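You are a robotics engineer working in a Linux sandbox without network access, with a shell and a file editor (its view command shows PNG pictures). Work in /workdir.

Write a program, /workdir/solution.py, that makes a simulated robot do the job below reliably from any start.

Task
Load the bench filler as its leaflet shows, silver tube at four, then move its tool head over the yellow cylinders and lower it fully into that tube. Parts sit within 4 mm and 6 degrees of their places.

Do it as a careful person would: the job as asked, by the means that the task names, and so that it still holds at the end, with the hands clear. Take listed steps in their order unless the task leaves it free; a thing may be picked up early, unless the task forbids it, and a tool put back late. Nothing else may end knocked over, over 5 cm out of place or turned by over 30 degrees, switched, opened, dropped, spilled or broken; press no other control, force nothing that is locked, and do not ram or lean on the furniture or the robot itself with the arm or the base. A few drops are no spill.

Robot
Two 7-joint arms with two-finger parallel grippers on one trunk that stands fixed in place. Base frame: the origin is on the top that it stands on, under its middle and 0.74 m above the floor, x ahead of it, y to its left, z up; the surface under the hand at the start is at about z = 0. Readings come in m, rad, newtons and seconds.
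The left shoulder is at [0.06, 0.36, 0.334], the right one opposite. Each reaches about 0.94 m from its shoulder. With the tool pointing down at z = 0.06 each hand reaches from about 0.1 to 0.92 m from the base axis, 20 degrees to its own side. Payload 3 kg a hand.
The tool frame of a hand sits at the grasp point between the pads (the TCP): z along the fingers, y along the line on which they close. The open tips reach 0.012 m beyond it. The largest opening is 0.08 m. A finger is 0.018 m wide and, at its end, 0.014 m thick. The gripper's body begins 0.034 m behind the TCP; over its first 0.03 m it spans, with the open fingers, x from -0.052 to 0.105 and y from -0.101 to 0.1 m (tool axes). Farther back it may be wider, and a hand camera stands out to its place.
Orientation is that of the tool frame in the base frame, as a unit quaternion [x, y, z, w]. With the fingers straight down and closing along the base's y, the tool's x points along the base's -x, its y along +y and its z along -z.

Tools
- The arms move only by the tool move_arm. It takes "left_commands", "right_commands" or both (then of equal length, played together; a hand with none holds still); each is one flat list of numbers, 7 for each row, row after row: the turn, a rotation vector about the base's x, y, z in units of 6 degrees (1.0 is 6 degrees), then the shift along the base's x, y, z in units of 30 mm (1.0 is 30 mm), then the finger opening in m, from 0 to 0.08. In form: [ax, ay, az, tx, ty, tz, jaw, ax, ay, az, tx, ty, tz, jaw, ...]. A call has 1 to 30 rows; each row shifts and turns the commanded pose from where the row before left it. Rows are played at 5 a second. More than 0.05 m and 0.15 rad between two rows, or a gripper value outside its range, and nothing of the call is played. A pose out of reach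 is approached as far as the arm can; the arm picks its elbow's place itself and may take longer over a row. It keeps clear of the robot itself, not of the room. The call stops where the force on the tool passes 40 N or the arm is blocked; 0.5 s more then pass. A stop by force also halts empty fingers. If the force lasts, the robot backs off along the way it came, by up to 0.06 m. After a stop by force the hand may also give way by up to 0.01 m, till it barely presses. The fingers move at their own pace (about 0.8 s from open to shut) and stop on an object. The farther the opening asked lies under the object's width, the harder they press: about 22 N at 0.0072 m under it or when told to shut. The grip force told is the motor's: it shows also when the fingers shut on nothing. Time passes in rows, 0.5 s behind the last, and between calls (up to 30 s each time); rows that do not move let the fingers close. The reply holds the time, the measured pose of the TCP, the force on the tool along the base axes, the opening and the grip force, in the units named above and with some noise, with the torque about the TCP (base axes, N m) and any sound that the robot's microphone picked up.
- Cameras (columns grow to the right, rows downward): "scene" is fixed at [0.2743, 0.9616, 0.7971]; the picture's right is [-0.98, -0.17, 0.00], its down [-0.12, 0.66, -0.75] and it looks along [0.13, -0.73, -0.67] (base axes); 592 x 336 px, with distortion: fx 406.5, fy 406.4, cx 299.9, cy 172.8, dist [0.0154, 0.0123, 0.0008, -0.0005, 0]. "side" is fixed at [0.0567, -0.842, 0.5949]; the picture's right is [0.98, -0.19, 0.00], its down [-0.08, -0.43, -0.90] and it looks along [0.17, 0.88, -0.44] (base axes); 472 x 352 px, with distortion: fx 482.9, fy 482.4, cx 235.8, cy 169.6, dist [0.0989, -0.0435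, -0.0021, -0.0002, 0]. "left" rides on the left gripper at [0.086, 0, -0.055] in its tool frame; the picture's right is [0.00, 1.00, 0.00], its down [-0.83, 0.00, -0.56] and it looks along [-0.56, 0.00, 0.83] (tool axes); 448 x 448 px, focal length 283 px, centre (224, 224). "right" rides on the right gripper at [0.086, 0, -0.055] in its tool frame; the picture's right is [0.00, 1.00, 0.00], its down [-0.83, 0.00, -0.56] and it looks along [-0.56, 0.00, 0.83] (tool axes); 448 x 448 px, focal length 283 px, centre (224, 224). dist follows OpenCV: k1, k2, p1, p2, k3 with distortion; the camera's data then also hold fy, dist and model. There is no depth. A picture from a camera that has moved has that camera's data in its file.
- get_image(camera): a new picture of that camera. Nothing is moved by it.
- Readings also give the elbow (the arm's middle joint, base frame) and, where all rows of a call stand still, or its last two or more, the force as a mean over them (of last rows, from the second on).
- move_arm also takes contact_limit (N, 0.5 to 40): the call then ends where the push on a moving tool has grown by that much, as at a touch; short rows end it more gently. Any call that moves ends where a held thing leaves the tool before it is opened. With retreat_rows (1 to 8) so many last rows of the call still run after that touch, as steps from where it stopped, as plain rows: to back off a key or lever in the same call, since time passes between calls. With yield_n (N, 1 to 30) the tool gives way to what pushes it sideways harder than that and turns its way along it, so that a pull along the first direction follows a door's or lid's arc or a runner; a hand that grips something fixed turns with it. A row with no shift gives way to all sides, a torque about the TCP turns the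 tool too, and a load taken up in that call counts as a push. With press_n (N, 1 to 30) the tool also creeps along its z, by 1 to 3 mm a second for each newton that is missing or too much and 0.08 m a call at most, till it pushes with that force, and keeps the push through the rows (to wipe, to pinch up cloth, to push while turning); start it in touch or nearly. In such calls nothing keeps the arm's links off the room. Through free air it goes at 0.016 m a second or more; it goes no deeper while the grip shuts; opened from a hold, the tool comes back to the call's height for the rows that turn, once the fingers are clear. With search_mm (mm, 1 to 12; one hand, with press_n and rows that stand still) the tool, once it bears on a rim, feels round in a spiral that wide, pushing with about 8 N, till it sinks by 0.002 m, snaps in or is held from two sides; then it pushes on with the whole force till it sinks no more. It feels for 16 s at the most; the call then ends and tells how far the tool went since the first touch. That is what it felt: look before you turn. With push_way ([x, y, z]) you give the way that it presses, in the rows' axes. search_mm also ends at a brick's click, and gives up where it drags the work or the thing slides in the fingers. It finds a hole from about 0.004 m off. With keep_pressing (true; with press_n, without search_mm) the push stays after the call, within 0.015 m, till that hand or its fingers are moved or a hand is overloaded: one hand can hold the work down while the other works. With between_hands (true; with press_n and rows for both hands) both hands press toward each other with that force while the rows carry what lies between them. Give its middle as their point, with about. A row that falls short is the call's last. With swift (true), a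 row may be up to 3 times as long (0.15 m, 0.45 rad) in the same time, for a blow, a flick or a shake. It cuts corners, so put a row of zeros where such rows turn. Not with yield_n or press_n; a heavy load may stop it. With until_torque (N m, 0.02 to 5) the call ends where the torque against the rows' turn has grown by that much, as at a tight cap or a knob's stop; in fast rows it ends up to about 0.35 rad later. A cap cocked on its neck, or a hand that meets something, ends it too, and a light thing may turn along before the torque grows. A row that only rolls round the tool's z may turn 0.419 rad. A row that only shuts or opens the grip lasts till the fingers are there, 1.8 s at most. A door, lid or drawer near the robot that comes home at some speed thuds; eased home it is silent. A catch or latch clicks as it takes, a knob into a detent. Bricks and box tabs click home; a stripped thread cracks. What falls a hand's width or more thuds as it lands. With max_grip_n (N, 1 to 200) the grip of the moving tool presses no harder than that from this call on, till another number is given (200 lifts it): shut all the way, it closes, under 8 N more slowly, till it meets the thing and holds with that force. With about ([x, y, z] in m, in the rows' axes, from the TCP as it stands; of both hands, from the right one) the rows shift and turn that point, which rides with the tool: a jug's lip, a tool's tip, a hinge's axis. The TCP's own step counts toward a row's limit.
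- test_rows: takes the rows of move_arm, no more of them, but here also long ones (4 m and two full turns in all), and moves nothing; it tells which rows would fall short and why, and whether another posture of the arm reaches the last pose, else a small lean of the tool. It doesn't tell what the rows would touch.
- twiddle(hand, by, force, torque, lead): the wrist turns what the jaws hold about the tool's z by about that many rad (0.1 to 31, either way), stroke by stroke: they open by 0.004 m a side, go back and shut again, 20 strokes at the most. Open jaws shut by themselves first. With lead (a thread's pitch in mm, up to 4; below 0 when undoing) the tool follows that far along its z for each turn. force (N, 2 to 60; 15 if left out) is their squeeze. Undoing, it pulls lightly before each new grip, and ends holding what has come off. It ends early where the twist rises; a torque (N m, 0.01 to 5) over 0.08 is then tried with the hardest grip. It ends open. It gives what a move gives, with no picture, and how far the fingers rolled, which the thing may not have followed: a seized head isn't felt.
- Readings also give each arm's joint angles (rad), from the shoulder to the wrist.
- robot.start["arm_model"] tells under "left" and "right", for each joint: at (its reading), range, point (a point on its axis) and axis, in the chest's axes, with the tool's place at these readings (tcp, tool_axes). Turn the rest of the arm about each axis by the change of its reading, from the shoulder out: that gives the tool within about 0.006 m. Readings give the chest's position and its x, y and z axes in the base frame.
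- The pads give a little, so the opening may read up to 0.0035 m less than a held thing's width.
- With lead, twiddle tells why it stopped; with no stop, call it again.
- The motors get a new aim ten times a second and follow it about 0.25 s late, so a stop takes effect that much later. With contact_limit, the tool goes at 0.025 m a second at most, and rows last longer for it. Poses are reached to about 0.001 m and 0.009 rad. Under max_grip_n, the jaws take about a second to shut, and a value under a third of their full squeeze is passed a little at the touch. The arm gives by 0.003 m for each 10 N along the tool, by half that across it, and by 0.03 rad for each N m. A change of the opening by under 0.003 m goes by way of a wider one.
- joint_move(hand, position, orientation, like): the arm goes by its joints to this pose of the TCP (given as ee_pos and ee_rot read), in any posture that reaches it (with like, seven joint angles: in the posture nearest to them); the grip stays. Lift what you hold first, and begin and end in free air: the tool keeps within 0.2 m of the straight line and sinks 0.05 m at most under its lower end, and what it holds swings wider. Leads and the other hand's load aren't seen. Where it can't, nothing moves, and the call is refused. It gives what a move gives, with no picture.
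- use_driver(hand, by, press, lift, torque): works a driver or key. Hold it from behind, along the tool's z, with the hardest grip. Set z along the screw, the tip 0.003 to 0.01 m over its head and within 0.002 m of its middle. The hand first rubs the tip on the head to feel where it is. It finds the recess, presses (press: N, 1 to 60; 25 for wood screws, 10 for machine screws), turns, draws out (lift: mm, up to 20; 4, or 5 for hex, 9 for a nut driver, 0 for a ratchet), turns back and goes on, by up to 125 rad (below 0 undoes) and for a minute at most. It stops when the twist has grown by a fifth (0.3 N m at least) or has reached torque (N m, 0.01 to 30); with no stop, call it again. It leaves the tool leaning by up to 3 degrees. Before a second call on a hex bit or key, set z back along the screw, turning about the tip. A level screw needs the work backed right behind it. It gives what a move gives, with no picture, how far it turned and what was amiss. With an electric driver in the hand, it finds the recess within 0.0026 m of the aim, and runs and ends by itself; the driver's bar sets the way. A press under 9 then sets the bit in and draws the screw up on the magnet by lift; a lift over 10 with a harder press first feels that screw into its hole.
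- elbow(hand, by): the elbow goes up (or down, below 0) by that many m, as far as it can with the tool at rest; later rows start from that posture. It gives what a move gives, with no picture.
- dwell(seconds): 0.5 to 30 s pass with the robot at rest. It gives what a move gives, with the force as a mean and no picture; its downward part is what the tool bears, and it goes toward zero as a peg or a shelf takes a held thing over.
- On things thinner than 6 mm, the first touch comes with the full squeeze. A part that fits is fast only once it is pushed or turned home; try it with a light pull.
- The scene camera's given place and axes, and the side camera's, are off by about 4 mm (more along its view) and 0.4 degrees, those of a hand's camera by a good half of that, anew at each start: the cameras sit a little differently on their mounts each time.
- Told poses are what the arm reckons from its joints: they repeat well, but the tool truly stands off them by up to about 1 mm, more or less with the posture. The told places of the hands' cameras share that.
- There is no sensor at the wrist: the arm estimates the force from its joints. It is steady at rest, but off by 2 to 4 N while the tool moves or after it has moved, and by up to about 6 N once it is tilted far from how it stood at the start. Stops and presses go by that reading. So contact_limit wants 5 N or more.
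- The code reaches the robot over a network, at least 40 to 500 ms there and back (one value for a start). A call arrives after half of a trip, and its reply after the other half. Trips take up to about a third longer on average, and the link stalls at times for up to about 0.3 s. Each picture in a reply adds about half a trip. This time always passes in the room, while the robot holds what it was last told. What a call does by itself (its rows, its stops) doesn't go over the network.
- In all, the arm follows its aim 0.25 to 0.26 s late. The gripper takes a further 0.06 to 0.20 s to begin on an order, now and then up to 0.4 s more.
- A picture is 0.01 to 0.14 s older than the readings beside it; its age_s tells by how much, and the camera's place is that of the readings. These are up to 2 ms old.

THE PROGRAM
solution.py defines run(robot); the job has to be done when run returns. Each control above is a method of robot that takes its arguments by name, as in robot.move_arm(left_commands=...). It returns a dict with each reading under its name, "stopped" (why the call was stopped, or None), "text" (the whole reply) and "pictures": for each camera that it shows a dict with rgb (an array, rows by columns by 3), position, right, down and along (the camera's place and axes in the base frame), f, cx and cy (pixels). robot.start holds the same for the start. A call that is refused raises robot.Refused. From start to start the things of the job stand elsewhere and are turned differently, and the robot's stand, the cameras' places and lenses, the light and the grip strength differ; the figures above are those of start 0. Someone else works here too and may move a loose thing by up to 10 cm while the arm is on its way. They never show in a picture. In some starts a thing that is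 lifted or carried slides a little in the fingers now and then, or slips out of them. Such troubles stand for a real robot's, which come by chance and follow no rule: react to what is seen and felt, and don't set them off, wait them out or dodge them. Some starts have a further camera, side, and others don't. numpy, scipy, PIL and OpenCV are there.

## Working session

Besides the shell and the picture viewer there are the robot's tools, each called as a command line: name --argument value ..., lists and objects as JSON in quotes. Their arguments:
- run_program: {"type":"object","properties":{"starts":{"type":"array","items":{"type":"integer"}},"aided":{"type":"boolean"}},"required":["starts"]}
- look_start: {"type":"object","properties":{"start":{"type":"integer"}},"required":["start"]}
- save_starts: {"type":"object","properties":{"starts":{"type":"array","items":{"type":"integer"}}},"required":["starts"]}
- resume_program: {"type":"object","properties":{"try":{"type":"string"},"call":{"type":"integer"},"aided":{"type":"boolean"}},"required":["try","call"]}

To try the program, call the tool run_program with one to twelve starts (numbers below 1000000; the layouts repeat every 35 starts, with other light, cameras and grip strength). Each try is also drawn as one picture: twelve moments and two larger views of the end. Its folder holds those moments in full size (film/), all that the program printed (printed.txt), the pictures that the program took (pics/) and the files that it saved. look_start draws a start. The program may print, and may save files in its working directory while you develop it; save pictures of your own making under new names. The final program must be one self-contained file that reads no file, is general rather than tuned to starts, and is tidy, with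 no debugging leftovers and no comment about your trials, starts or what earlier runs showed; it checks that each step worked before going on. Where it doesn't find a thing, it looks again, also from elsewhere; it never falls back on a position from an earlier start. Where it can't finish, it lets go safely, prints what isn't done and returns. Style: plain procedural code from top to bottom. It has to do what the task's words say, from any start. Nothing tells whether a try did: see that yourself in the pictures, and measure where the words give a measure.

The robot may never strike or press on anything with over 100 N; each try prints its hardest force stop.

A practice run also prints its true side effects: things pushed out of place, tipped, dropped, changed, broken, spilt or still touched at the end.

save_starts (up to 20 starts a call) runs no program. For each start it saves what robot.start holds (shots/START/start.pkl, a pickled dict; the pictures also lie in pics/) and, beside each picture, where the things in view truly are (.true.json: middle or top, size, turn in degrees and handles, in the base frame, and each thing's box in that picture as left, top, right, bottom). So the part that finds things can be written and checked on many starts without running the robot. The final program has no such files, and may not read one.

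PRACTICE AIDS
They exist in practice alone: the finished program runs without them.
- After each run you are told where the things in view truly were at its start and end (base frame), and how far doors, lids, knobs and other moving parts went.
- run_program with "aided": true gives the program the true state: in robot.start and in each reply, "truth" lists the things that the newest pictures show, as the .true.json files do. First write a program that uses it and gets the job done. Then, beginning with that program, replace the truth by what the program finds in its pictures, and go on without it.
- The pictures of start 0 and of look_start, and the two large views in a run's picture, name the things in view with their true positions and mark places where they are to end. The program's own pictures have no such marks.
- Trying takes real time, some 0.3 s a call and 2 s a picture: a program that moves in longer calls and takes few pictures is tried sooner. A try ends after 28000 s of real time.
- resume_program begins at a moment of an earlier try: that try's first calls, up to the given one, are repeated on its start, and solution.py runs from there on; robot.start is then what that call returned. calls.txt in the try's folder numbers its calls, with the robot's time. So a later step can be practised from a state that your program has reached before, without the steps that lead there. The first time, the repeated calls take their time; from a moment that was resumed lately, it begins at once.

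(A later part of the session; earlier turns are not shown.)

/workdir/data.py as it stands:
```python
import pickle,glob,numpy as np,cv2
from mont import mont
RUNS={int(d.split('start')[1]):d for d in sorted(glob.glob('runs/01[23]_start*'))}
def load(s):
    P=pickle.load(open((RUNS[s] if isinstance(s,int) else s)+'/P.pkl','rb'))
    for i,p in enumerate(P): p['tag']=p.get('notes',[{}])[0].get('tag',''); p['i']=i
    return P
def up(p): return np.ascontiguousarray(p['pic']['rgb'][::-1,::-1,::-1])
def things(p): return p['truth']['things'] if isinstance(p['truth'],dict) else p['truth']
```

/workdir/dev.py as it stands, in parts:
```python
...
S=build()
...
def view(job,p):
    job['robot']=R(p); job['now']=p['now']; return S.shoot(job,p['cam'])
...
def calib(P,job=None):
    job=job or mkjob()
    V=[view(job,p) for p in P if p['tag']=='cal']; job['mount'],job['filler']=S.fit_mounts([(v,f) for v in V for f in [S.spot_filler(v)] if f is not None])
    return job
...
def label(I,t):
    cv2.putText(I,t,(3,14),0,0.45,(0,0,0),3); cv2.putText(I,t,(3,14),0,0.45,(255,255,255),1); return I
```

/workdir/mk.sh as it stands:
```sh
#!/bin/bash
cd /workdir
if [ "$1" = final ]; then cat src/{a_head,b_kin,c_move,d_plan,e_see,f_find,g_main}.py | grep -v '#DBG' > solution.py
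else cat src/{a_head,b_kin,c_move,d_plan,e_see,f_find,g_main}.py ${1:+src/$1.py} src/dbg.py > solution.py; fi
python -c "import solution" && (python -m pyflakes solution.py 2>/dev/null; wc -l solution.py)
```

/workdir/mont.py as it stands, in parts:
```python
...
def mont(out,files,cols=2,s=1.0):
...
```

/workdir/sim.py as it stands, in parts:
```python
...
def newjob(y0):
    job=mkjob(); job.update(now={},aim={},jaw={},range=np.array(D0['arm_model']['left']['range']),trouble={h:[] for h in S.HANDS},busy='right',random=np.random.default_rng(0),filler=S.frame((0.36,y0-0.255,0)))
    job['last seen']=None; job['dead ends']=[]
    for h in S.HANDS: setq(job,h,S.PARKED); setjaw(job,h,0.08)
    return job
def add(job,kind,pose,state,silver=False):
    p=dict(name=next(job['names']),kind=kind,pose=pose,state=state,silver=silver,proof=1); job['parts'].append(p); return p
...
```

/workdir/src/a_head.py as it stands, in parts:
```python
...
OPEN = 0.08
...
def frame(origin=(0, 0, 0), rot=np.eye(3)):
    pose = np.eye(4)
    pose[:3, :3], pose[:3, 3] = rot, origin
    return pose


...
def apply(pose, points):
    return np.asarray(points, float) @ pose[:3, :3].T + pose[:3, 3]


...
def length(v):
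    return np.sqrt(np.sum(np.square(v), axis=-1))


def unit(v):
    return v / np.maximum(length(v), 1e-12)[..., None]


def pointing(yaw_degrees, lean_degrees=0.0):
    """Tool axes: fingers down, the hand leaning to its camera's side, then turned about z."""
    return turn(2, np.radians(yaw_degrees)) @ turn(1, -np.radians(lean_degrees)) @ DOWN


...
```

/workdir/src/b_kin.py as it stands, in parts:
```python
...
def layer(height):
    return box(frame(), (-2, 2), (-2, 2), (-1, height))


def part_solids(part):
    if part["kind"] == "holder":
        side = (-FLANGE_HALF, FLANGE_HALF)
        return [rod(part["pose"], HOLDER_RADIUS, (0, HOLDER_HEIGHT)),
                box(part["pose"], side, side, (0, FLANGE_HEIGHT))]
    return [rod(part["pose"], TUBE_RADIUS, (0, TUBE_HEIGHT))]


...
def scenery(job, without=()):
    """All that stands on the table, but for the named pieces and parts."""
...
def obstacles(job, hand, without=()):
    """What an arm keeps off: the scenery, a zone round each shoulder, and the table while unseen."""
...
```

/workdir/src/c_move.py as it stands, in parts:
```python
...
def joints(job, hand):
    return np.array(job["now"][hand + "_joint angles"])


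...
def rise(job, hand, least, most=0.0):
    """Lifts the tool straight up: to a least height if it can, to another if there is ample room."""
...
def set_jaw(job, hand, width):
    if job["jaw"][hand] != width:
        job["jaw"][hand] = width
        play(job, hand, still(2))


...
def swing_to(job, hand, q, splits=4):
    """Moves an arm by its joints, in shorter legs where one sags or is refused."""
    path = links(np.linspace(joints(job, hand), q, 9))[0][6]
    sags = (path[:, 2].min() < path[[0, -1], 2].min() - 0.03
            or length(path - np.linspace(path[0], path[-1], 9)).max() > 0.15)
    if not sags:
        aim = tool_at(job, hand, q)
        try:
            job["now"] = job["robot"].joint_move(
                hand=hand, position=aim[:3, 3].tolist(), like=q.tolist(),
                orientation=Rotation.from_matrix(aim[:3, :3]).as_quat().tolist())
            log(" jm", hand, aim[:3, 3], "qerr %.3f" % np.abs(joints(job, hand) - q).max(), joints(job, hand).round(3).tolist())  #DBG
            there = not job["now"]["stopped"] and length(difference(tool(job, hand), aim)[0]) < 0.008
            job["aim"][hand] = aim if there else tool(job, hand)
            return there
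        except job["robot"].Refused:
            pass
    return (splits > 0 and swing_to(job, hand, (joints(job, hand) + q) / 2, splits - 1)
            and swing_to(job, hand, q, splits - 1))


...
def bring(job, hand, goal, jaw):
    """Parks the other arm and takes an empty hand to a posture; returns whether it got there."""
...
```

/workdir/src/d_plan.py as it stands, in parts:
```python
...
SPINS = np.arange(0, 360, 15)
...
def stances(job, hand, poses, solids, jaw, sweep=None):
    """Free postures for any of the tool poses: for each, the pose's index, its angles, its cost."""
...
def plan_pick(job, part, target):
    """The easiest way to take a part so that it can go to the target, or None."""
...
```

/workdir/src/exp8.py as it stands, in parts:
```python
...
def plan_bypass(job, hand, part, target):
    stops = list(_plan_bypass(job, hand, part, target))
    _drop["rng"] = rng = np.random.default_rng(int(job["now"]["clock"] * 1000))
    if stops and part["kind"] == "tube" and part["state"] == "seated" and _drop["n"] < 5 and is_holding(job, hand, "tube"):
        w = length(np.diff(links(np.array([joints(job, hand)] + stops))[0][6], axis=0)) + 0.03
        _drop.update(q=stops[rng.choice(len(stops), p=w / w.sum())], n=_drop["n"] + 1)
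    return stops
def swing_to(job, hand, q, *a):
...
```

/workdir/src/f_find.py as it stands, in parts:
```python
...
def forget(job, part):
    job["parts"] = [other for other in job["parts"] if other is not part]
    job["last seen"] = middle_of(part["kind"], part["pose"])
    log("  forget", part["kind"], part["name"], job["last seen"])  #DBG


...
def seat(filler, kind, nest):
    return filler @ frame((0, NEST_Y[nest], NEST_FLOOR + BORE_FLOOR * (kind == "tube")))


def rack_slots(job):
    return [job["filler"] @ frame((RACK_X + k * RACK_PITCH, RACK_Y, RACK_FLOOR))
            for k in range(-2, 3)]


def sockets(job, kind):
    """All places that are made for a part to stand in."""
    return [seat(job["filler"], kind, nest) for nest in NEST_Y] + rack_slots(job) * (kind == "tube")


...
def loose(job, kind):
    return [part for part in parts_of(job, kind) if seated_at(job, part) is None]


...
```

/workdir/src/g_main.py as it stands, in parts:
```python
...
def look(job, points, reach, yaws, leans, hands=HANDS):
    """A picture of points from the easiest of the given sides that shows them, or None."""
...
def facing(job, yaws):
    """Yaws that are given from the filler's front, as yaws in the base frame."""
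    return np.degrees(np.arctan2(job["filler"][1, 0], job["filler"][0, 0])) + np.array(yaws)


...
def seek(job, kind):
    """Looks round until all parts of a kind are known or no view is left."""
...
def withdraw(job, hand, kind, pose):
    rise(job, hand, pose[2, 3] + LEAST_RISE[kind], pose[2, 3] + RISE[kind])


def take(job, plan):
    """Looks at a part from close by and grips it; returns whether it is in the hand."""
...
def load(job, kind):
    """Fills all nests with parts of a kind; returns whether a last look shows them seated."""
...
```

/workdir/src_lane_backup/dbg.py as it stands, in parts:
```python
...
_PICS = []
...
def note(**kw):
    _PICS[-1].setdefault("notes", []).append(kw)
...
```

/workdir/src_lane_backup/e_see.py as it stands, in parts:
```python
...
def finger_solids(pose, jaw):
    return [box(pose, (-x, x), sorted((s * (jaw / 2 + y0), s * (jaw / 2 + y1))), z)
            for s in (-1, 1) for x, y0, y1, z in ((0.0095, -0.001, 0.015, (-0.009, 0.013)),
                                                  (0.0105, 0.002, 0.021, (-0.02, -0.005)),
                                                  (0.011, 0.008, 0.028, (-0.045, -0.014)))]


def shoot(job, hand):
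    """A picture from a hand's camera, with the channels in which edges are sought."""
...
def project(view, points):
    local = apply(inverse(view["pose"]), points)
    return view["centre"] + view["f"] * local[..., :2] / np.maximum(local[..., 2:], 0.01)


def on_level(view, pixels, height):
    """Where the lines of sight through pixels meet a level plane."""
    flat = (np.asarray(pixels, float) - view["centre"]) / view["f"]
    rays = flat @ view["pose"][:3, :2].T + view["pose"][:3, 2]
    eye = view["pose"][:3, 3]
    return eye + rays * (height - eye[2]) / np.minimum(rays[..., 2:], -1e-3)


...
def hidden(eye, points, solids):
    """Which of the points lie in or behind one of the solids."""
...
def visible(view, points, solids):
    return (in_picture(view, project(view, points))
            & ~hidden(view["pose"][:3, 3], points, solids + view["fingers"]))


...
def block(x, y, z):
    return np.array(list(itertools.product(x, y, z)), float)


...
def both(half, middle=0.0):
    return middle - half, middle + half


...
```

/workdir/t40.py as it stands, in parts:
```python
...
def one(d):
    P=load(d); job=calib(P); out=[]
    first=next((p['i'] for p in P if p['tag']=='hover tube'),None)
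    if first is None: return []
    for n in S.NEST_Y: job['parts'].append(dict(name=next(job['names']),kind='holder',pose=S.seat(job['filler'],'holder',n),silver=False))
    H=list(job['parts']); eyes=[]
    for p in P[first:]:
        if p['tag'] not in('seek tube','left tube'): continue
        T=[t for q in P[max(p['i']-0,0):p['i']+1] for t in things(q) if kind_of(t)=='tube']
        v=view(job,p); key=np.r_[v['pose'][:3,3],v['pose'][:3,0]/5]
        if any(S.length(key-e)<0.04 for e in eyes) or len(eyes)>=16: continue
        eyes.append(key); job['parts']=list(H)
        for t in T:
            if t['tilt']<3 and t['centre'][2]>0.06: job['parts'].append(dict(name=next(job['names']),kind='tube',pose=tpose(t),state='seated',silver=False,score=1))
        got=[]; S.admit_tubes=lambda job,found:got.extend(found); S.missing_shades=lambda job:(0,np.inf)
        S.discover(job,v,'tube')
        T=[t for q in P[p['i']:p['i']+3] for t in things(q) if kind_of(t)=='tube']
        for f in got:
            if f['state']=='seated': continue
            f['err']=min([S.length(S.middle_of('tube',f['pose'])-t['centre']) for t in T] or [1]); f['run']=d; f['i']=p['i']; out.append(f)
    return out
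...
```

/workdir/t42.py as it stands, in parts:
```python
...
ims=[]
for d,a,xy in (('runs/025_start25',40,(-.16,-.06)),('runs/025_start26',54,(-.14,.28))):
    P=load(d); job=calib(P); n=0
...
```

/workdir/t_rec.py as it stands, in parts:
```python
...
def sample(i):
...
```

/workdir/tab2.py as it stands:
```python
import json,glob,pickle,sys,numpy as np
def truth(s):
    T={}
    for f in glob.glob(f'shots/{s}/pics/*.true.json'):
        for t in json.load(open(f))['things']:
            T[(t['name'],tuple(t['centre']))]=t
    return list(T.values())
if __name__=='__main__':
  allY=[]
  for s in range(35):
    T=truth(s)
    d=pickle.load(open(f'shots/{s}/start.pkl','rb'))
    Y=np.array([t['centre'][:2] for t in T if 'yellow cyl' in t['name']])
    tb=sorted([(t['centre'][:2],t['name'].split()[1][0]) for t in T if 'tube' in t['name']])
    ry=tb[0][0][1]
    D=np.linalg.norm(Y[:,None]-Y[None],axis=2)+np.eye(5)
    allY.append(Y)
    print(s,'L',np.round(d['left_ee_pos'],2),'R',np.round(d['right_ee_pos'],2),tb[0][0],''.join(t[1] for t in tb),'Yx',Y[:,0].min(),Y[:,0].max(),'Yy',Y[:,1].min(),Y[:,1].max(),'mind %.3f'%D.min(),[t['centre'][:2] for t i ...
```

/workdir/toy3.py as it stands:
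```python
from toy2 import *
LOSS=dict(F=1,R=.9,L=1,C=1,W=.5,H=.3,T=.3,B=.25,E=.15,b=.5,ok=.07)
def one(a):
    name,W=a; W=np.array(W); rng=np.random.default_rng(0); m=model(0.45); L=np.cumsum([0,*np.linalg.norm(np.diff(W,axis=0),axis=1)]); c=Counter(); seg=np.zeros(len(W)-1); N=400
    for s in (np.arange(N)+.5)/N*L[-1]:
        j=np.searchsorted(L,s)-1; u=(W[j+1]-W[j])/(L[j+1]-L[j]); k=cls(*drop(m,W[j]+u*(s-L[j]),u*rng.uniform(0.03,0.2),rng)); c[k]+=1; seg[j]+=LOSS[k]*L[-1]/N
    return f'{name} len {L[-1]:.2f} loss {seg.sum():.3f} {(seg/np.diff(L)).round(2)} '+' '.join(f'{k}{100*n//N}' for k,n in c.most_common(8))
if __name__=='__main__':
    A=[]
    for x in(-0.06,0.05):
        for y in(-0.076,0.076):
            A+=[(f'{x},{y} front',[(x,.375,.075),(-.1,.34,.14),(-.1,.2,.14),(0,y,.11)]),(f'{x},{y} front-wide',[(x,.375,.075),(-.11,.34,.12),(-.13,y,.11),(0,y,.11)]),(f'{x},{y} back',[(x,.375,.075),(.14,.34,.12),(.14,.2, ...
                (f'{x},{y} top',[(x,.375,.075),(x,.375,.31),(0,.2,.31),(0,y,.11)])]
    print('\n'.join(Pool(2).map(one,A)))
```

```bash
cd /workdir && cat > t43.py <<'E'
from dev import *
from scipy import ndimage
def change(v,r):
    px=S.block((100,350),(200,400),[0])[:,:2]
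    H=cv2.getPerspectiveTransform(np.float32(px),np.float32(S.project(v,S.on_level(r,px,0.03))))
    ref=cv2.warpPerspective(r['colour'],H,v['light'].shape[::-1],borderMode=cv2.BORDER_REPLICATE)
    g=np.median(v['colour']/(ref+1e-3),axis=(0,1)); ref=ref*g
    k=np.ones((3,3))
    return np.maximum(v['colour']-cv2.dilate(ref,k),cv2.erode(ref,k)-v['colour']).max(axis=2),np.abs(v['colour']-ref).max(axis=2),g
ims=[]
for d in ('runs/025_start25','runs/025_start26','runs/025_start27'):
    P=load(d); job=calib(P); n=0
    pos=np.array([[*p['pic']['position'],*p['pic']['along'],*p['pic']['right']] for p in P])
    used=[]
    for j in range(len(P)-1,0,-7):
        I=[i for i in range(j-60) if np.abs(pos[i]-pos[j]).max()<0.02 and P[i]['cam']==P[j]['cam'] and 'seek tube' in P[i]['tag'] and 'seek' in P[j]['tag']]
        if I and I[0] not in used:
            i=I[0]; r,v=view(job,P[i]),view(job,P[j]); c,raw,g=change(v,r)
            if (c>0.1).sum()<500: continue
            used.append(i); print(d,i,j,(1000*(pos[j]-pos[i])).round(1),g,np.percentile(raw,[50,90]),np.percentile(c,[50,90]))
            ims+=[up(P[i]),up(P[j])]+[cv2.cvtColor(np.uint8(np.clip(x[::-1,::-1]/0.15,0,1)*255),cv2.COLOR_GRAY2BGR) for x in (raw,c)]; n+=1
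            if n==1: break
mont('v/a.png',ims,4,0.85)
E
python t43.py
```

```text
runs/025_start25 65 351 [-0.1 -0.7 -0.5  0.3  0.2  0.1  0.   0.3 -0.2] [1.0386 1.0386 1.039 ] [0.0113 0.0458] [0.0008 0.024 ]
runs/025_start26 191 907 [-0.1  0.8 -0.5  0.2 -2.  -0.3 -0.6  0.9  1.1] [0.9972 0.9973 0.9973] [0.0066 0.0208] [-0.0009  0.0083]
runs/025_start27 69 253 [ 0.5  0.2  0.  -5.   1.7 -1.7  0.  -3.1 -3.7] [0.9943 0.9942 0.9942] [0.0124 0.0519] [0.0032 0.0249]
```

View /workdir/v/a.png

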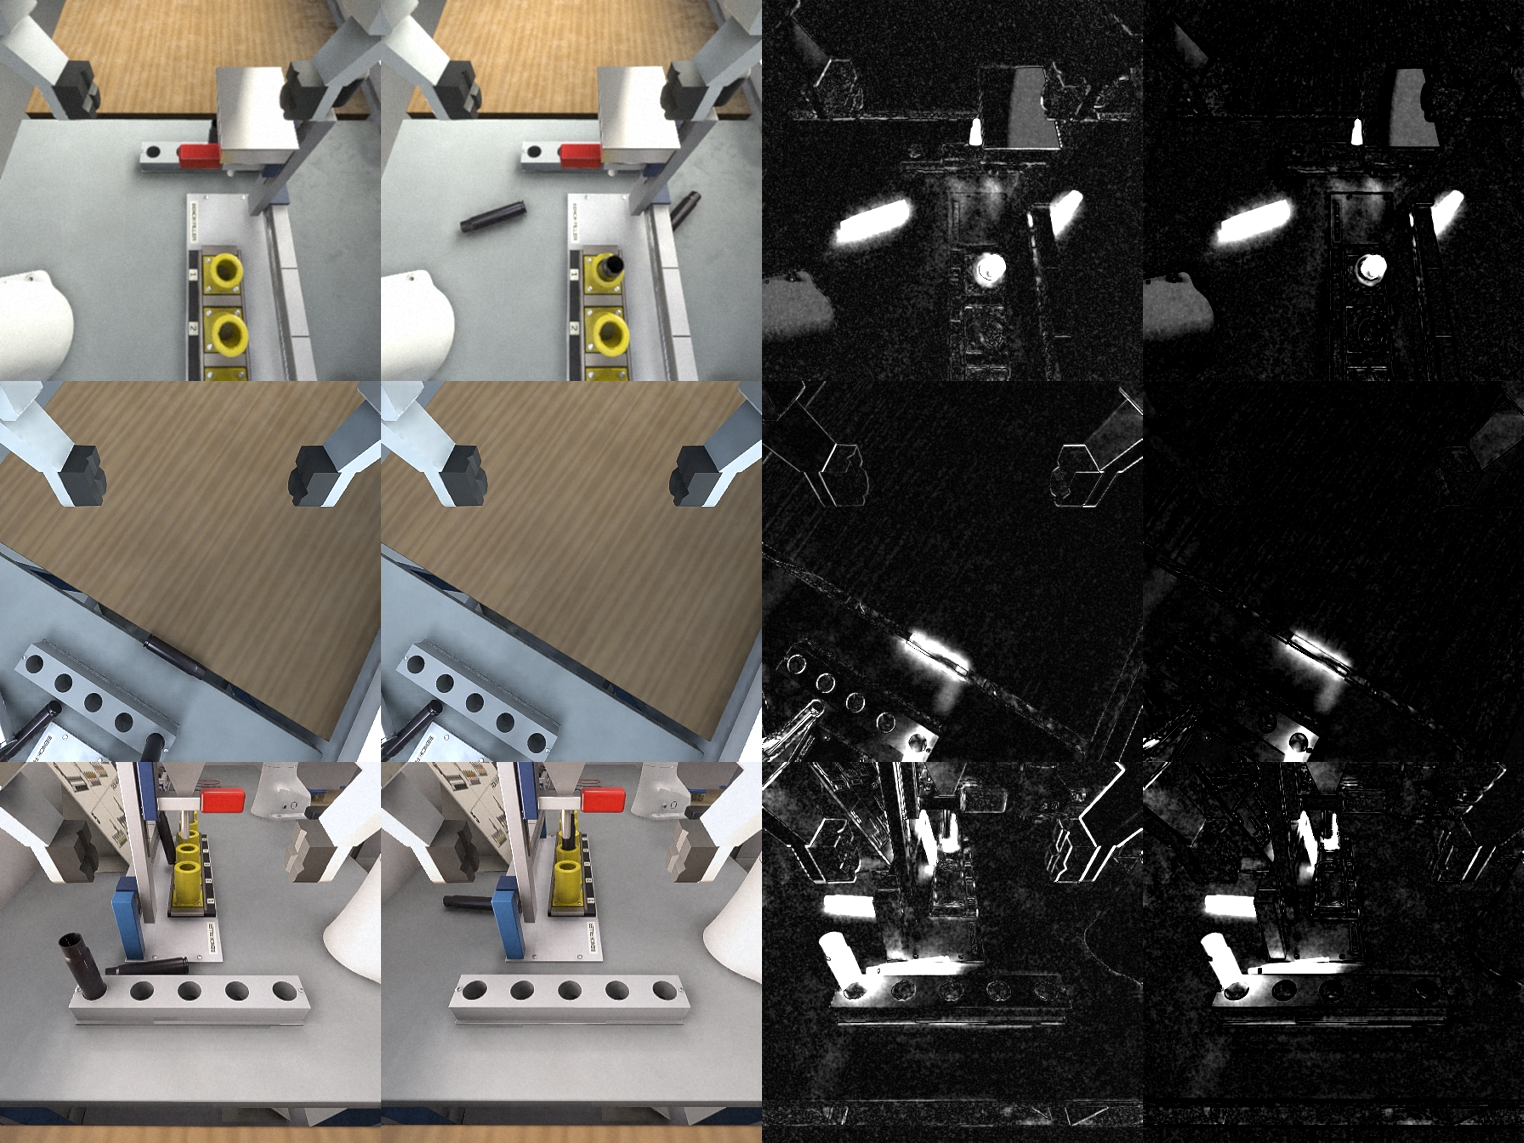

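```bash
cd /workdir && cp -r src src_prediff_backup && cat sim.py t_rec.py; python - <<'E'
from data import *
P=load('runs/025_start27')
for t in things(P[60]): 
    if 'tube' in t['name']: print(t)
E
```

```text
# kinematic stand-in for planning tests
from dev import *
from tab2 import truth
import pickle,itertools
from scipy.spatial.transform import Rotation
D0=pickle.load(open('shots/0/start.pkl','rb'))
def setq(job,h,q):
    T=S.tool_at(job,h,q); job['now'].update({h+'_joint angles':q,h+'_ee_pos':T[:3,3],h+'_ee_rot':Rotation.from_matrix(T[:3,:3]).as_quat()}); job['aim'][h]=T
def setjaw(job,h,w): job['now'][h+'_gripper_width']=job['jaw'][h]=w
def newjob(y0):
    job=mkjob(); job.update(now={},aim={},jaw={},range=np.array(D0['arm_model']['left']['range']),trouble={h:[] for h in S.HANDS},busy='right',random=np.random.default_rng(0),filler=S.frame((0.36,y0-0.255,0)))
    job['last seen']=None; job['dead ends']=[]
    for h in S.HANDS: setq(job,h,S.PARKED); setjaw(job,h,0.08)
    return job
def add(job,kind,pose,state,silver=False):
    p=dict(name=next(job['names']),kind=kind,pose=pose,state=state,silver=silver,proof=1); job['parts'].append(p); return p
def layout(s):
    T=truth(s); y0=round([t for t in T if 'tube' in t['name']][0]['centre'][1]-0.12,3); job=newjob(y0)
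    for t in T:
        if 'yellow cyl' in t['name']: add(job,'holder',S.frame((*t['centre'][:2],0),S.turn(2,np.radians(t['yaw']))),'standing')
    for i,g in enumerate(S.rack_slots(job)): add(job,'tube',g,'seated',i==1)
    return job,y0
def yawlean(pose): return int(round(np.degrees(np.arctan2(-pose[0,1],pose[1,1])))),int(round(np.degrees(np.arctan2(-pose[2,0],-pose[2,2]))))
def move(job,plan):
    h,part=plan['hand'],plan['part']; kind=part['kind']; out={}
    setq(job,S.OTHER[h],S.PARKED); job['busy']=h; setjaw(job,h,S.PICK_JAW[kind])
    stops=[]
    def swing(job,hand,q,l=0): stops.append(q); setq(job,hand,q); return True
    S.swing_to=swing
    ok=S.travel(job,h,plan['hover']); setq(job,h,plan['hover']); S.forget(job,part); grip=S.inverse(plan['pose'])@part['pose']; setjaw(job,h,S.WIDTH[kind])
    poses=[plan['target']@S.frame(rot=S.turn(2,np.radians(sp)))@S.inverse(grip) for sp in range(0,360,S.SYMMETRY[kind])]
    o=S.plan_hovers(job,h,poses,S.PUT_JAW[kind],S.LEAST_RISE[kind],S.RISE[kind]); txt=f'{h[0]}{plan["cost"]:.1f}{yawlean(plan["pose"])}'
    if not ok: txt+='NOROUTE1'
    if not o: txt+='NOPUT'
    else:
        part['grip']=grip; t=time.time(); stops[:]=list(S.plan_bypass(job,h,part,plan['target'])); txt+=f' {time.time()-t:.0f}s'; ok=True
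        if not stops: ok=S.travel(job,h,o[0][3],S.part_balls(kind,grip)); txt+=' GEN'
        setq(job,h,stops[-1] if ok else o[0][3])
        Q=[plan['hover']]+stops; path=np.vstack([[S.apply(S.tool_at(job,h,q),grip[:3,3]) for q in np.linspace(a,b,8)] for a,b in zip(Q,Q[1:])]) if ok else np.zeros((1,3))
        txt+=f' n{len(stops)} z{100*path[:,2].max():.0f} L{100*S.length(np.diff(path,axis=0)).sum():.0f}'+('' if ok else 'NOROUTE2'); job['path']=path
    part['pose']=plan['target']; part['state']='seated'; job['parts'].append(part)
    return txt.replace(', ',',')
def reach(job,plan):
    h=plan['hand']; setq(job,S.OTHER[h],S.PARKED); job['busy']=h; setjaw(job,h,0)
    def swing(job,hand,q,l=0): setq(job,hand,q); return True
    S.swing_to=swing
    return S.travel(job,h,plan['hover'])
# closed-loop recovery test: toy physics for drops and pushes, the real planner
from sim import *
import toy,mujoco,os
from toy2 import cls
from multiprocessing import Pool
def sample(i):
    rng=np.random.default_rng(i); y0=rng.choice([.45,.55,.4,.5,.35],p=np.array([20,7,3,3,2])/35); k=rng.integers(5); nest=5-k
    order=[2,1,3,4,0]; seated=tuple(range(nest+1,6)); racked=order[k+1:]; x=-0.005+(order[k]-2)*0.058; yn=S.NEST_Y[nest]
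    side=0.14 if x>0 or rng.random()<0.5 else -0.1
    if i>=1000: side=-0.1
    W=np.array([(x,.375,.08),(side,.34,.13),(side,.2,.13),(0,yn,.11)]); L=np.cumsum([0,*S.length(np.diff(W,axis=0))]); m=toy.model(y0,seated,racked,1e-4,1)
    while True:
        s=rng.uniform(0,L[-1]); j=np.searchsorted(L,s)-1; u=S.unit(W[j+1]-W[j]); p,r=toy.drop(m,W[j]+u*(s-L[j]),u*rng.uniform(0.03,0.2),rng)
        if p[2]>0 and abs(r[2,2])<0.95: return y0,seated,racked,p,r
def sim_push(y0,seated,racked,F,part,plan):
    m=toy.model(y0,seated,racked,1e-4,1,finger=True); d=mujoco.MjData(m); G=S.inverse(F); T=G@part['pose']@S.frame((0,0,.0575))
    wx=lambda R_:np.roll(Rotation.from_matrix(R_).as_quat(),1)
    d.qpos[:3]=T[:3,3]; d.qpos[3:7]=wx(T[:3,:3]); P=G@plan['pose']; d.mocap_quat[0]=d.qpos[10:14]=wx(P[:3,:3]); d.qpos[7:10]=P[:3,3]; n=int(S.length(plan['way'])/0.02/0.01)
    for k in range(n+150):
        d.mocap_pos[0]=P[:3,3]+plan['way']*min(k/n,1); mujoco.mj_step(m,d,5)
    R_=np.zeros(9); mujoco.mju_quat2Mat(R_,d.qpos[3:7]); return d.qpos[:3].copy(),R_.reshape(3,3)
def pose_of(F,p,r):
    a=r[:,2]; return F@S.laid('tube',p,np.arctan2(a[1],a[0]),np.arccos(a[2]))
def desc(p,r): return f'({100*p[0]:.0f},{100*p[1]:.0f},{100*p[2]:.0f} h{np.degrees(np.arctan2(r[1,2],r[0,2])):.0f}'+(f' t{np.degrees(np.arccos(r[2,2])):.0f})' if abs(r[2,2])>.1 else ')')
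def setup(i):
    y0,seated,racked,p,r=sample(i); job=newjob(y0); F=job['filler']; job['busy']='left'; job['carriage']=float(os.environ.get('CAR',0.255))
    for n in range(5): add(job,'holder',S.seat(F,'holder',n+1),'seated')
    for n in seated: add(job,'tube',S.seat(F,'tube',n),'seated',n==4)
    nest=5-len(seated)
    for j,k in enumerate(racked): add(job,'tube',S.rack_slots(job)[k],'seated',nest==5 and j==0)['slot']=k
    return job,add(job,'tube',pose_of(F,p,r),'lying',nest==4),y0,p,r
def one(i):
    t=time.time(); job,part,y0,p,r=setup(i); F=job['filler']; out=[f'{i} {cls(p,r,y0)} y{100*y0:.0f} '+desc(p,r)]; ok=False
    for it in range(16):
        plan=S.next_move(job,'tube')
        if not plan: break
        h=plan['hand']; job['busy']=h
        if plan['part'] is not part: plan['part']['pose']=plan.get('target',plan['part']['pose']); out.append('.' if 'target' in plan else 'PUSHOTHER'); continue
        if os.environ.get('ROUTE') and not reach(job,plan): out.append('NOROUTE'); continue
        if 'way' in plan:
            tubes=[q for q in S.parts_of(job,'tube') if q is not part]
            p,r=sim_push(y0,[S.seated_at(job,q) for q in tubes],[q['slot'] for q in tubes if not S.seated_at(job,q)],F,part,plan); part['pose']=pose_of(F,p,r)
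            out.append(f"P{h[0]}[{100*plan['way'][0]:.0f},{100*plan['way'][1]:.0f}]"+desc(p,r))
            if p[2]<0: break
        else:
            part['pose']=plan['target']; ok=bool(S.seated_at(job,part)); out.append(f"{'N' if ok else 'L' if S.tilt(plan['target'])>1 else 'S'}{h[0]}{plan['cost']:.0f}")
            if ok: break
    if not ok and len(out)>7: out=out[:5]+['...']+out[-2:]
    return ok,('ok ' if ok else 'XX ')+' '.join(out)+f' {time.time()-t:.0f}s'
if __name__=='__main__':
    a=sys.argv[1]; ids=range(*map(int,a.split(':'))) if ':' in a else map(int,a.split(','))
    R_=[]
    with Pool(2) as P:
        for r in P.imap(one,list(ids)): R_.append(r[0]); print(r[1],flush=True)
    print(sum(R_),len(R_))
{'name': 'short black tube', 'centre': [0.408, 0.096, 0.078], 'size': [0.026, 0.026, 0.115], 'yaw': 146.0, 'tilt': 13, 'foot_top_z': [0.018, 0.138]}
{'name': 'short black tube', 'centre': [0.471, 0.47, 0.063], 'size': [0.026, 0.026, 0.115], 'yaw': -90.0, 'tilt': 0, 'foot_top_z': [0.005, 0.12]}
{'name': 'short black tube', 'centre': [0.36, -0.056, 0.086], 'size': [0.026, 0.026, 0.115], 'yaw': 12.0, 'tilt': 0, 'foot_top_z': [0.028, 0.143]}
{'name': 'short silver tube', 'centre': [0.36, 0.019, 0.086], 'size': [0.026, 0.026, 0.115], 'yaw': -141.0, 'tilt': 0, 'foot_top_z': [0.028, 0.143]}
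{'name': 'short black tube', 'centre': [0.413, 0.47, 0.063], 'size': [0.026, 0.026, 0.115], 'yaw': -90.0, 'tilt': 0, 'foot_top_z': [0.005, 0.12]}
```

```bash
cd /workdir && cat > t44.py <<'E'
from t_rec import *
def cases():
    out=[]
    for i in list(range(0,60))+list(range(1000,1090)):
        y0,seated,racked,p,r=sample(i); out.append((p,r[:,2]))
    rng=np.random.default_rng(0)
    for _ in range(60):
        a=rng.uniform(0,7); out.append((np.array([rng.uniform(-.48,-.1),rng.uniform(-.45,.5),.013]),np.array([np.cos(a),np.sin(a),0])))
    for _ in range(15):
        a=rng.uniform(0,7); out.append((np.array([rng.uniform(-.1,.1),rng.uniform(-.45,-.25),.013]),np.array([np.cos(a),np.sin(a),0])))
    return out
SPECS=list(itertools.product((-.3,-.15,0,.1,.2),(-.3,-.1,.1,.25,.4),(0,45,-45,90,-90,135,-135,180),(-25,0),(.38,.5)))
def table(y0):
    job=newjob(y0); F=job['filler']
    for n in range(5): add(job,'holder',S.seat(F,'holder',n+1),'seated')
    sol=S.scenery(job)
    for g in S.rack_slots(job): add(job,'tube',g,'seated')
    ghosts=[s for g in S.sockets(job,'tube')[2:] for s in S.part_solids(dict(kind='tube',pose=g))]
    pts=S.apply(F,np.array([p+a*s for p,a in C for s in np.linspace(-.05,.05,6)])); out={}
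    for sp in SPECS:
        x,y,yaw,lean,reach=sp
        pose=S.frame(S.apply(F,(x,y,.03)),S.pointing(yaw,lean))@S.frame(-S.apply(S.CAMERA,reach*S.unit(np.array([0,-.1,1]))))
        c=min([9]+[c for h in S.HANDS for c in S.stances(job,h,[pose],S.obstacles(job,h)+[S.layer(.125)],S.OPEN)[2]])
        if c>3: continue
        v=dict(pose=pose@S.CAMERA,f=283,centre=np.array([224,224]),light=np.zeros((448,448)),fingers=S.finger_solids(pose,.08)); e=v['pose'][:3,3]
        vis=(S.visible(v,pts,sol)&~S.hidden(e,e+3*(pts-e),ghosts)).reshape(-1,6); d=pts.reshape(-1,6,3)-e; L=S.length(d); u=S.unit(d)
        out[sp]=(np.eye(3)-u[...,None]*u[...,None,:])*(vis*(.4/L)**2)[...,None,None]
    return out
C=cases()
if __name__=='__main__':
    with Pool(2) as P: T=P.map(table,(.45,.55,.35))
    pickle.dump((C,T),open('v/posts.pkl','wb'))
E
OMP_NUM_THREADS=1 timeout 570 python t44.py; cat > t45.py <<'E'
import pickle,numpy as np
C,T=pickle.load(open('v/posts.pkl','rb')); keys=[k for k in T[0] if all(k in t for t in T)]; print(len(keys))
A=np.array([np.concatenate([t[k] for t in T]) for k in keys])
def val(M):
    e=np.linalg.eigvalsh(M); seen=1-np.exp(-e[...,2]/0.8); tri=1-np.exp(-e[...,0]/0.12)
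    return np.sqrt(np.abs((seen+tri).mean(-1)/2))
ch=[]
for n in range(9):
    ch.append(0)
    for it in list(range(n,-1,-1))*(1+(n>6)) if n>4 else [n]:
        M=A[[c for i,c in enumerate(ch) if i!=it]].sum(0); ch[it]=int(np.argmax([val(M+a).mean() for a in A]))
    v=val(A[ch].sum(0)); print(n+1,v.mean().round(3),(v<.75).mean().round(3),[keys[c] for c in ch] if n>4 else '',flush=True)
print([np.round(100*C[i][0]).astype(int).tolist() for i in np.flatnonzero(v[:len(C)]<.8)])
E
```

```text
(no output)
```

```bash
cd /workdir && timeout 570 python t45.py
```

```text
560
1 0.363 1.0 
2 0.612 0.559 
3 0.737 0.33 
4 0.827 0.199 
5 0.863 0.15 
6 0.89 0.119 [(0, 0.1, 135, -25, 0.5), (0, 0.25, -90, 0, 0.5), (0, -0.3, 90, 0, 0.5), (0.1, 0.25, -135, 0, 0.38), (-0.15, -0.1, 180, 0, 0.5), (-0.3, 0.25, -45, 0, 0.5)]
7 0.905 0.107 [(0, 0.1, 135, -25, 0.5), (0, 0.25, -90, 0, 0.5), (-0.15, -0.3, 135, 0, 0.5), (0.1, 0.25, -135, 0, 0.38), (-0.15, -0.1, 180, 0, 0.5), (-0.3, 0.25, -45, 0, 0.5), (-0.15, 0.4, -90, 0, 0.38)]
8 0.916 0.093 [(0, 0.1, 135, -25, 0.5), (0, 0.25, -90, 0, 0.5), (-0.15, -0.3, 135, 0, 0.5), (0.1, 0.25, -135, 0, 0.38), (-0.15, -0.1, 180, 0, 0.5), (-0.3, 0.25, -45, 0, 0.5), (-0.15, 0.4, -90, 0, 0.38), (-0.15, -0.1, 45, 0, 0.5)]
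9 0.925 0.084 [(0, 0.1, 135, -25, 0.5), (0, 0.25, -90, 0, 0.5), (0, -0.3, 90, 0, 0.38), (0.1, 0.25, -135, 0, 0.38), (-0.15, -0.1, 180, 0, 0.5), (-0.3, 0.25, -45, 0, 0.5), (-0.15, 0.4, -90, 0, 0.38), (-0.3, -0.3, 90, -25, 0.38), (0.1, 0.25, 135, 0, 0.38)]
[[0, 36, 5], [-23, 10, 1], [14, 5, 5], [0, 37, 5], [-1, -17, 13], [-32, 21, 1], [-23, 16, 1], [-47, 24, 1], [-23, 16, 1], [-22, 17, 1], [-39, 14, 1], [-37, 19, 1], [-31, 27, 1], [-44, 24, 1], [-11, 40, 1], [-38, -22, 1], [-26, 8, 1], [-34, 7, 1], [-38, 22, 1], [8, -42, 1]]
```

```bash
cd /workdir && (sed '$d' src/exp8.py; cat <<'E'
POSTS=[(0,.25,-90,0,.5),(-.15,.4,-90,0,.38),(-.3,.25,-45,0,.5),(.1,.25,-135,0,.38),(0,.1,135,-25,.5),(.1,.25,135,0,.38),(-.15,-.1,180,0,.5),(0,-.3,90,0,.38),(-.3,-.3,90,-25,.38),(0,0,0,-10,.42),(0,.36,0,-25,.42)]
def resurvey(job,posts,tag):
    for k,h,q in posts:
        if bring(job,h,q,OPEN): shoot(job,h); note(tag=tag,k=k)
def collect(job):
    seek(job,"tube"); posts=[]
    for k,(x,y,yaw,lean,reach) in enumerate(POSTS):
        v=look(job,apply(job["filler"],(x,y,.03)),reach,facing(job,[yaw]),[lean])
        if v: note(tag="ref",k=k); posts.append((k,v["hand"],joints(job,v["hand"])))
    for n in range(5):
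        T=loose(job,"tube"); part=[t for t in T if t["silver"]==(n==1)]
        if not part: break
        plan=plan_pick(job,part[0],seat(job["filler"],"tube",5-n))
        if not plan or not take(job,plan): 
            set_jaw(job,"left",0.042); rise(job,"left",0.22); continue
        h,part=plan["hand"],plan["part"]; forget(job,part); withdraw(job,h,"tube",plan["pose"])
        for q in plan_bypass(job,h,part,plan["target"]):
            if not swing_to(job,h,q): break
        set_jaw(job,h,0.04); rise(job,h,0.26)
    resurvey(job,posts,"new")
    seen=[]
    for p in _PICS[-len(posts):]:
        for t in p["truth"]["things"] if isinstance(p["truth"],dict) else p["truth"]:
            if "tube" in t["name"] and t["centre"][2]>0 and all(length(np.subtract(t["centre"],c))>.012 for c in seen): seen.append(t["centre"])
    for c in seen:
        if look(job,np.array(c)+block(both(.03),both(.03),[0.005]),0.25,SPINS[::2],(0,-15)): note(tag="close",c=c)
    pickle.dump({k:v for k,v in job.items() if k not in("robot","now","names")},open("job.pkl","wb"))
    return True
STEPS = STEPS[:2]+(("collect",collect),)
E
) > src/exp10.py && ./mk.sh exp10
```

```text
2167 solution.py
```

run_program --starts '[28,29]' --aided true

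```text
start 28: the program ran to its end; ended at 545 s after 336 calls; force stops 0; side effects: bf tube4 was dropped, not set down; bf tube2 was dropped, not set down; bf tube1 was dropped, not set down; bf tube0 was dropped, not set down; bf tube3 was dropped, not set down; picture: runs/026_start28/film.png
truly, at the start (base frame, m): small yellow cylinder middle [0.147, 0.065, 0.035], turned 60.0 degrees; short black tube middle [0.239, 0.57, 0.063], turned -90.0 degrees; small yellow cylinder middle [0.263, -0.212, 0.035], turned 94.0 degrees; short black tube middle [0.471, 0.57, 0.063], turned -90.0 degrees; small yellow cylinder middle [0.24, -0.034, 0.035], turned -129.0 degrees; short black tube middle [0.355, 0.57, 0.063], turned -90.0 degrees; small yellow cylinder middle [0.401, -0.192, 0.035], turned -102.0 degrees; short silver tube middle [0.297, 0.57, 0.063], turned -90.0 degrees; small yellow cylinder middle [0.346, -0.095, 0.035], turned 97.0 degrees; short black tube middle [0.413, 0.57, 0.063], turned -90.0 degrees; filler tool head middle [0.361, 0.45, 0.249], slid to 0.0 (shut 0.0, open 0.04); filler carriage middle [0.415, 0.45, 0.182], slid to 0.0 (shut 0.0, open 0.407); yellow hose plug middle [0.375, -0.29, 0.008], turned -90.0 degrees; yellow hose plug middle [0.375, -0.37, 0.008], turned -90.0 degrees; blue hose plug middle [0.375, -0.43, 0.008], turned -90.0 degrees; hose chart middle [0.624, -0.54, 0.133], turned -90.0 degrees
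truly, at the end (base frame, m): small yellow cylinder middle [0.359, 0.347, 0.051], turned 180.0 degrees; short black tube middle [0.231, 0.374, 0.013], turned -89.0 degrees; small yellow cylinder middle [0.359, 0.042, 0.051], turned 90.0 degrees; short black tube middle [0.474, 0.255, 0.058], turned -173.0 degrees; small yellow cylinder middle [0.36, 0.271, 0.051], turned 0.0 degrees; short black tube middle [0.071, 0.308, 0.013], turned 38.0 degrees; small yellow cylinder middle [0.36, 0.119, 0.051], turned 0.0 degrees; short silver tube middle [0.212, 0.23, 0.013], turned -93.0 degrees; small yellow cylinder middle [0.36, 0.196, 0.051], turned -90.0 degrees; short black tube middle [0.535, 0.52, 0.013], turned 78.0 degrees; filler tool head middle [0.361, 0.45, 0.249], slid to 0.0 (shut 0.0, open 0.04); filler carriage middle [0.415, 0.45, 0.182], slid to 0.0 (shut 0.0, open 0.407)
truly, parts that move: filler tool head slides from 0 (shut) to 40 (open) mm: 0 at the start, 0 to 0 on the way, 0 at the end; filler carriage slides from 0 (shut) to 407 (open) mm: 0 at the start, 0 to 0 on the way, 0 at the end
Done: the filler is loaded and its head is down in the silver tube.

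start 29: the program ran to its end; ended at 576 s after 354 calls; force stops 0; side effects: bf tube3 was dropped, not set down; bf tube2 was dropped, not set down; bf tube4 was dropped, not set down; picture: runs/026_start29/film.png
truly, at the start (base frame, m): small yellow cylinder middle [0.225, 0.059, 0.035], turned 12.0 degrees; short black tube middle [0.239, 0.67, 0.063], turned -90.0 degrees; small yellow cylinder middle [0.145, -0.08, 0.035], turned 4.0 degrees; short black tube middle [0.471, 0.67, 0.063], turned -90.0 degrees; small yellow cylinder middle [0.355, 0.009, 0.035], turned 160.0 degrees; short black tube middle [0.355, 0.67, 0.063], turned -90.0 degrees; small yellow cylinder middle [0.297, -0.087, 0.035], turned 170.0 degrees; short silver tube middle [0.297, 0.67, 0.063], turned -90.0 degrees; small yellow cylinder middle [0.446, -0.044, 0.035], turned 132.0 degrees; short black tube middle [0.413, 0.67, 0.063], turned -90.0 degrees; filler leaflet middle [0.607, 0.161, 0.133], turned -92.0 degrees; filler tool head middle [0.361, 0.55, 0.249], slid to 0.0 (shut 0.0, open 0.04); filler carriage middle [0.415, 0.55, 0.182], slid to 0.0 (shut 0.0, open 0.407); hose chart middle [0.624, -0.44, 0.133], turned -90.0 degrees; yellow hose plug middle [0.375, -0.19, 0.008], turned -90.0 degrees; yellow hose plug middle [0.375, -0.27, 0.008], turned -90.0 degrees
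truly, at the end (base frame, m): small yellow cylinder middle [0.359, 0.37, 0.051], turned 0.0 degrees; short black tube middle [0.283, 0.562, 0.013], turned 165.0 degrees; small yellow cylinder middle [0.359, 0.142, 0.051], turned 90.0 degrees; short black tube middle [0.507, 0.36, 0.013], turned -2.0 degrees; small yellow cylinder middle [0.36, 0.447, 0.051], turned 0.0 degrees; short black tube middle [0.3, 0.336, 0.028], turned 110.0 degrees; small yellow cylinder middle [0.359, 0.219, 0.051], turned -90.0 degrees; short silver tube middle [0.222, 0.6, 0.013], turned -57.0 degrees; small yellow cylinder middle [0.359, 0.294, 0.051], turned 180.0 degrees; short black tube middle [0.481, 0.363, 0.013], turned -2.0 degrees; filler tool head middle [0.361, 0.547, 0.249], slid to 0.0 (shut 0.0, open 0.04); filler carriage middle [0.415, 0.547, 0.182], slid to 0.0035 (shut 0.0, open 0.407)
truly, parts that move: filler tool head slides from 0 (shut) to 40 (open) mm: 0 at the start, 0 to 0 on the way, 0 at the end; filler carriage slides from 0 (shut) to 407 (open) mm: 0 at the start, 0 to 3.5 on the way, 3.5 at the end
Done: the filler is loaded and its head is down in the silver tube.
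```

```bash
cd /workdir && cat t_route.py toy4.py | head -80; python tr.py '026*' | cut -c1-400
```

```text
from sim import *
from multiprocessing import Pool
def plot(job,paths,title):
    I=np.full((420,330,3),255,np.uint8); F=S.inverse(job['filler'])
    px=lambda p:(int(150+ p[0]*560),int(290-p[1]*560))
    for n,(T,h,r) in list(S.filler_solids(job).items())+[(0,s) for s in S.room_solids(job)]:
        c=S.apply(F@S.inverse(T),S.block(S.both(h[0]+r),S.both(h[1]+r),S.both(h[2]))); cv2.polylines(I,[cv2.convexHull(np.array([px(p) for p in c]))],True,(170,170,170),1)
    for P in paths:
        P=S.apply(F,P)
        for a,b in zip(P,P[1:]):
            k=int(np.clip((a[2]-.05)/.11,0,1)*255); cv2.line(I,px(a),px(b),(255-k,0,k),1,cv2.LINE_AA)
    return label(I,title)
def one(s):
    job,y0=layout(s); out=[f'{s} y0={y0}']; t=time.time(); paths=[]
    for n,p in zip(S.NEST_Y,S.parts_of(job,'holder')): p['pose']=S.seat(job['filler'],'holder',n); p['state']='seated'
    for i,p in enumerate(S.parts_of(job,'tube')): p['silver']=i==s%5
    while S.loose(job,'tube'):
        plan=S.next_move(job,'tube')
        if not plan: out.append('NOPLAN'); break
        out.append(move(job,plan)); paths.append(job['path'])
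    return ' | '.join(out)+f' {time.time()-t:.0f}s',plot(job,paths,out[0])
if __name__=='__main__':
    R_=Pool(2).map(one,[int(a) for a in sys.argv[1:]])
    for r in R_: print(r[0])
    mont('v/a.png',[r[1] for r in R_],3,1)
from sim import *
from toy3 import LOSS,cls,drop,model,Counter,Pool
import os
def paths(s):
    job,y0=layout(s); out=[]
    for n,p in zip(S.NEST_Y,S.parts_of(job,'holder')): p['pose']=S.seat(job['filler'],'holder',n); p['state']='seated'
    for i,p in enumerate(S.parts_of(job,'tube')): p['silver']=i==s%5; p['slot']=i
    while S.loose(job,'tube'):
        plan=S.next_move(job,'tube'); T=[t for t in S.parts_of(job,'tube') if t is not plan['part']]
        st=[S.seated_at(job,t) for t in T],[t['slot'] for t in T if not S.seated_at(job,t)]; move(job,plan); out.append((y0,*st,S.apply(S.inverse(job['filler']),job['path'])))
    return out
def score(a):
    y0,se,ra,W=a; W=W[np.r_[True,S.length(np.diff(W,axis=0))>1e-6]]; rng=np.random.default_rng(0); m=model(y0,se,ra); L=np.cumsum([0,*S.length(np.diff(W,axis=0))]); c=Counter()
    for s in np.arange(.0025,L[-1],.005):
        j=np.searchsorted(L,s)-1; u=S.unit(W[j+1]-W[j]); c[cls(*drop(m,W[j]+u*(s-L[j]),u*rng.uniform(0.03,0.2),rng),y0)]+=1
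    return c
def wide(a):
    W=a[3]; k=np.argmax(W[:,1]<0.19)
    return a if W[k,0]>0 or W[-1,1]>0.1 else (*a[:3],np.vstack([W[:k+1],[-.11,W[-1,1]+.02,.125],W[-1]]))
def rep(name,P):
    with Pool(2) as p: c=sum(p.map(score,P),Counter())
    n=sum(c.values()); print(name,'len %.2f'%(n*.005/len(P)),'loss %.3f'%(sum(LOSS[k]*v for k,v in c.items())*.005/len(P)),' '.join(f'{k}{100*v//n}' for k,v in c.most_common()))
if __name__=='__main__':
    with Pool(2) as p: P=sum(p.map(paths,[0,1,3,7,9,8]),[])
    pickle.dump(P,open('v/paths.pkl','wb')); rep('bypass',P)
    if len(sys.argv)>1:
        S.plan_bypass=lambda *a:[]
        with Pool(2) as p: P=sum(p.map(paths,[0,1,3,7,9,8]),[])
        rep('generic',P)
== runs/026_start28 y0=0.45 
 DROP[12,5,25] p45b[11,6,6]t0 
 DROP[-7,3,25] p46s[-15,3,1] 
 DROP[-9,23,31] p47b[-29,11,1] 
 DROP[-7,17,30] p48b[-13,18,1] 
 DROP[8,32,23] p49b[18,32,1] (3 looks) Done: th
== runs/026_start29 y0=0.55 REFUSED@ 
 DROP[9,-5,23] p41b[14,6,1] 
 DROP[-9,13,27] p42s[-14,31,1] 
 DROP[-6,3,23] p43b[-6,4,3]t74 
 DROP[-10,34,23] p44b[-8,27,1] 
 DROP[6,19,26] p45b[12,7,1] (4 looks) Done: th
```

```bash
cd /workdir && python - <<'E'
from dev import *
from tab2 import truth
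P=load('runs/026_start29')
mont('v/a.png',[label(up(p),str(p['notes'][0]['k'])+p['cam']) for p in P if p['tag']=='new'],4,0.9)
o=[]
for s in range(35):
    T=truth(s); y0=[t for t in T if 'tube' in t['name']][0]['centre'][1]-0.12
    o+=[(round(t['centre'][0]-.36,2),round(t['centre'][1]-y0+.255,2),t['yaw']) for t in T if 'leaflet' in t['name']]
print(sorted(o,key=lambda a:a[1]),[t for t in T if 'leaflet' in t['name']])
E
```

```text
[(0.22, -0.2, -93.0), (0.25, -0.2, -90.0), (0.24, -0.2, -90.0), (0.24, -0.2, -86.0), (0.24, -0.18, -94.0), (0.25, -0.18, -91.0), (0.25, -0.18, -90.0), (0.25, -0.17, -90.0), (0.25, -0.17, -90.0), (0.26, -0.17, -89.0), (0.24, -0.17, -88.0), (0.25, -0.17, -90.0), (0.25, -0.17, -90.0), (0.26, -0.16, -90.0), (0.25, -0.16, -90.0), (0.23, -0.15, -91.0), (0.25, -0.15, -87.0), (0.25, -0.14, -90.0), (0.25, -0.13, -88.0), (0.25, -0.13, -92.0), (0.25, -0.13, -90.0), (0.23, -0.11, -94.0)] [{'name': 'filler leaflet', 'centre': [0.612, 0.139, 0.133], 'size': [0.42, 0.193, 0.265], 'yaw': -90.0, 'tilt': 0, 'foot_top_z': [0.0, 0.265], 'box': [0, 276, 35, 363]}]
```

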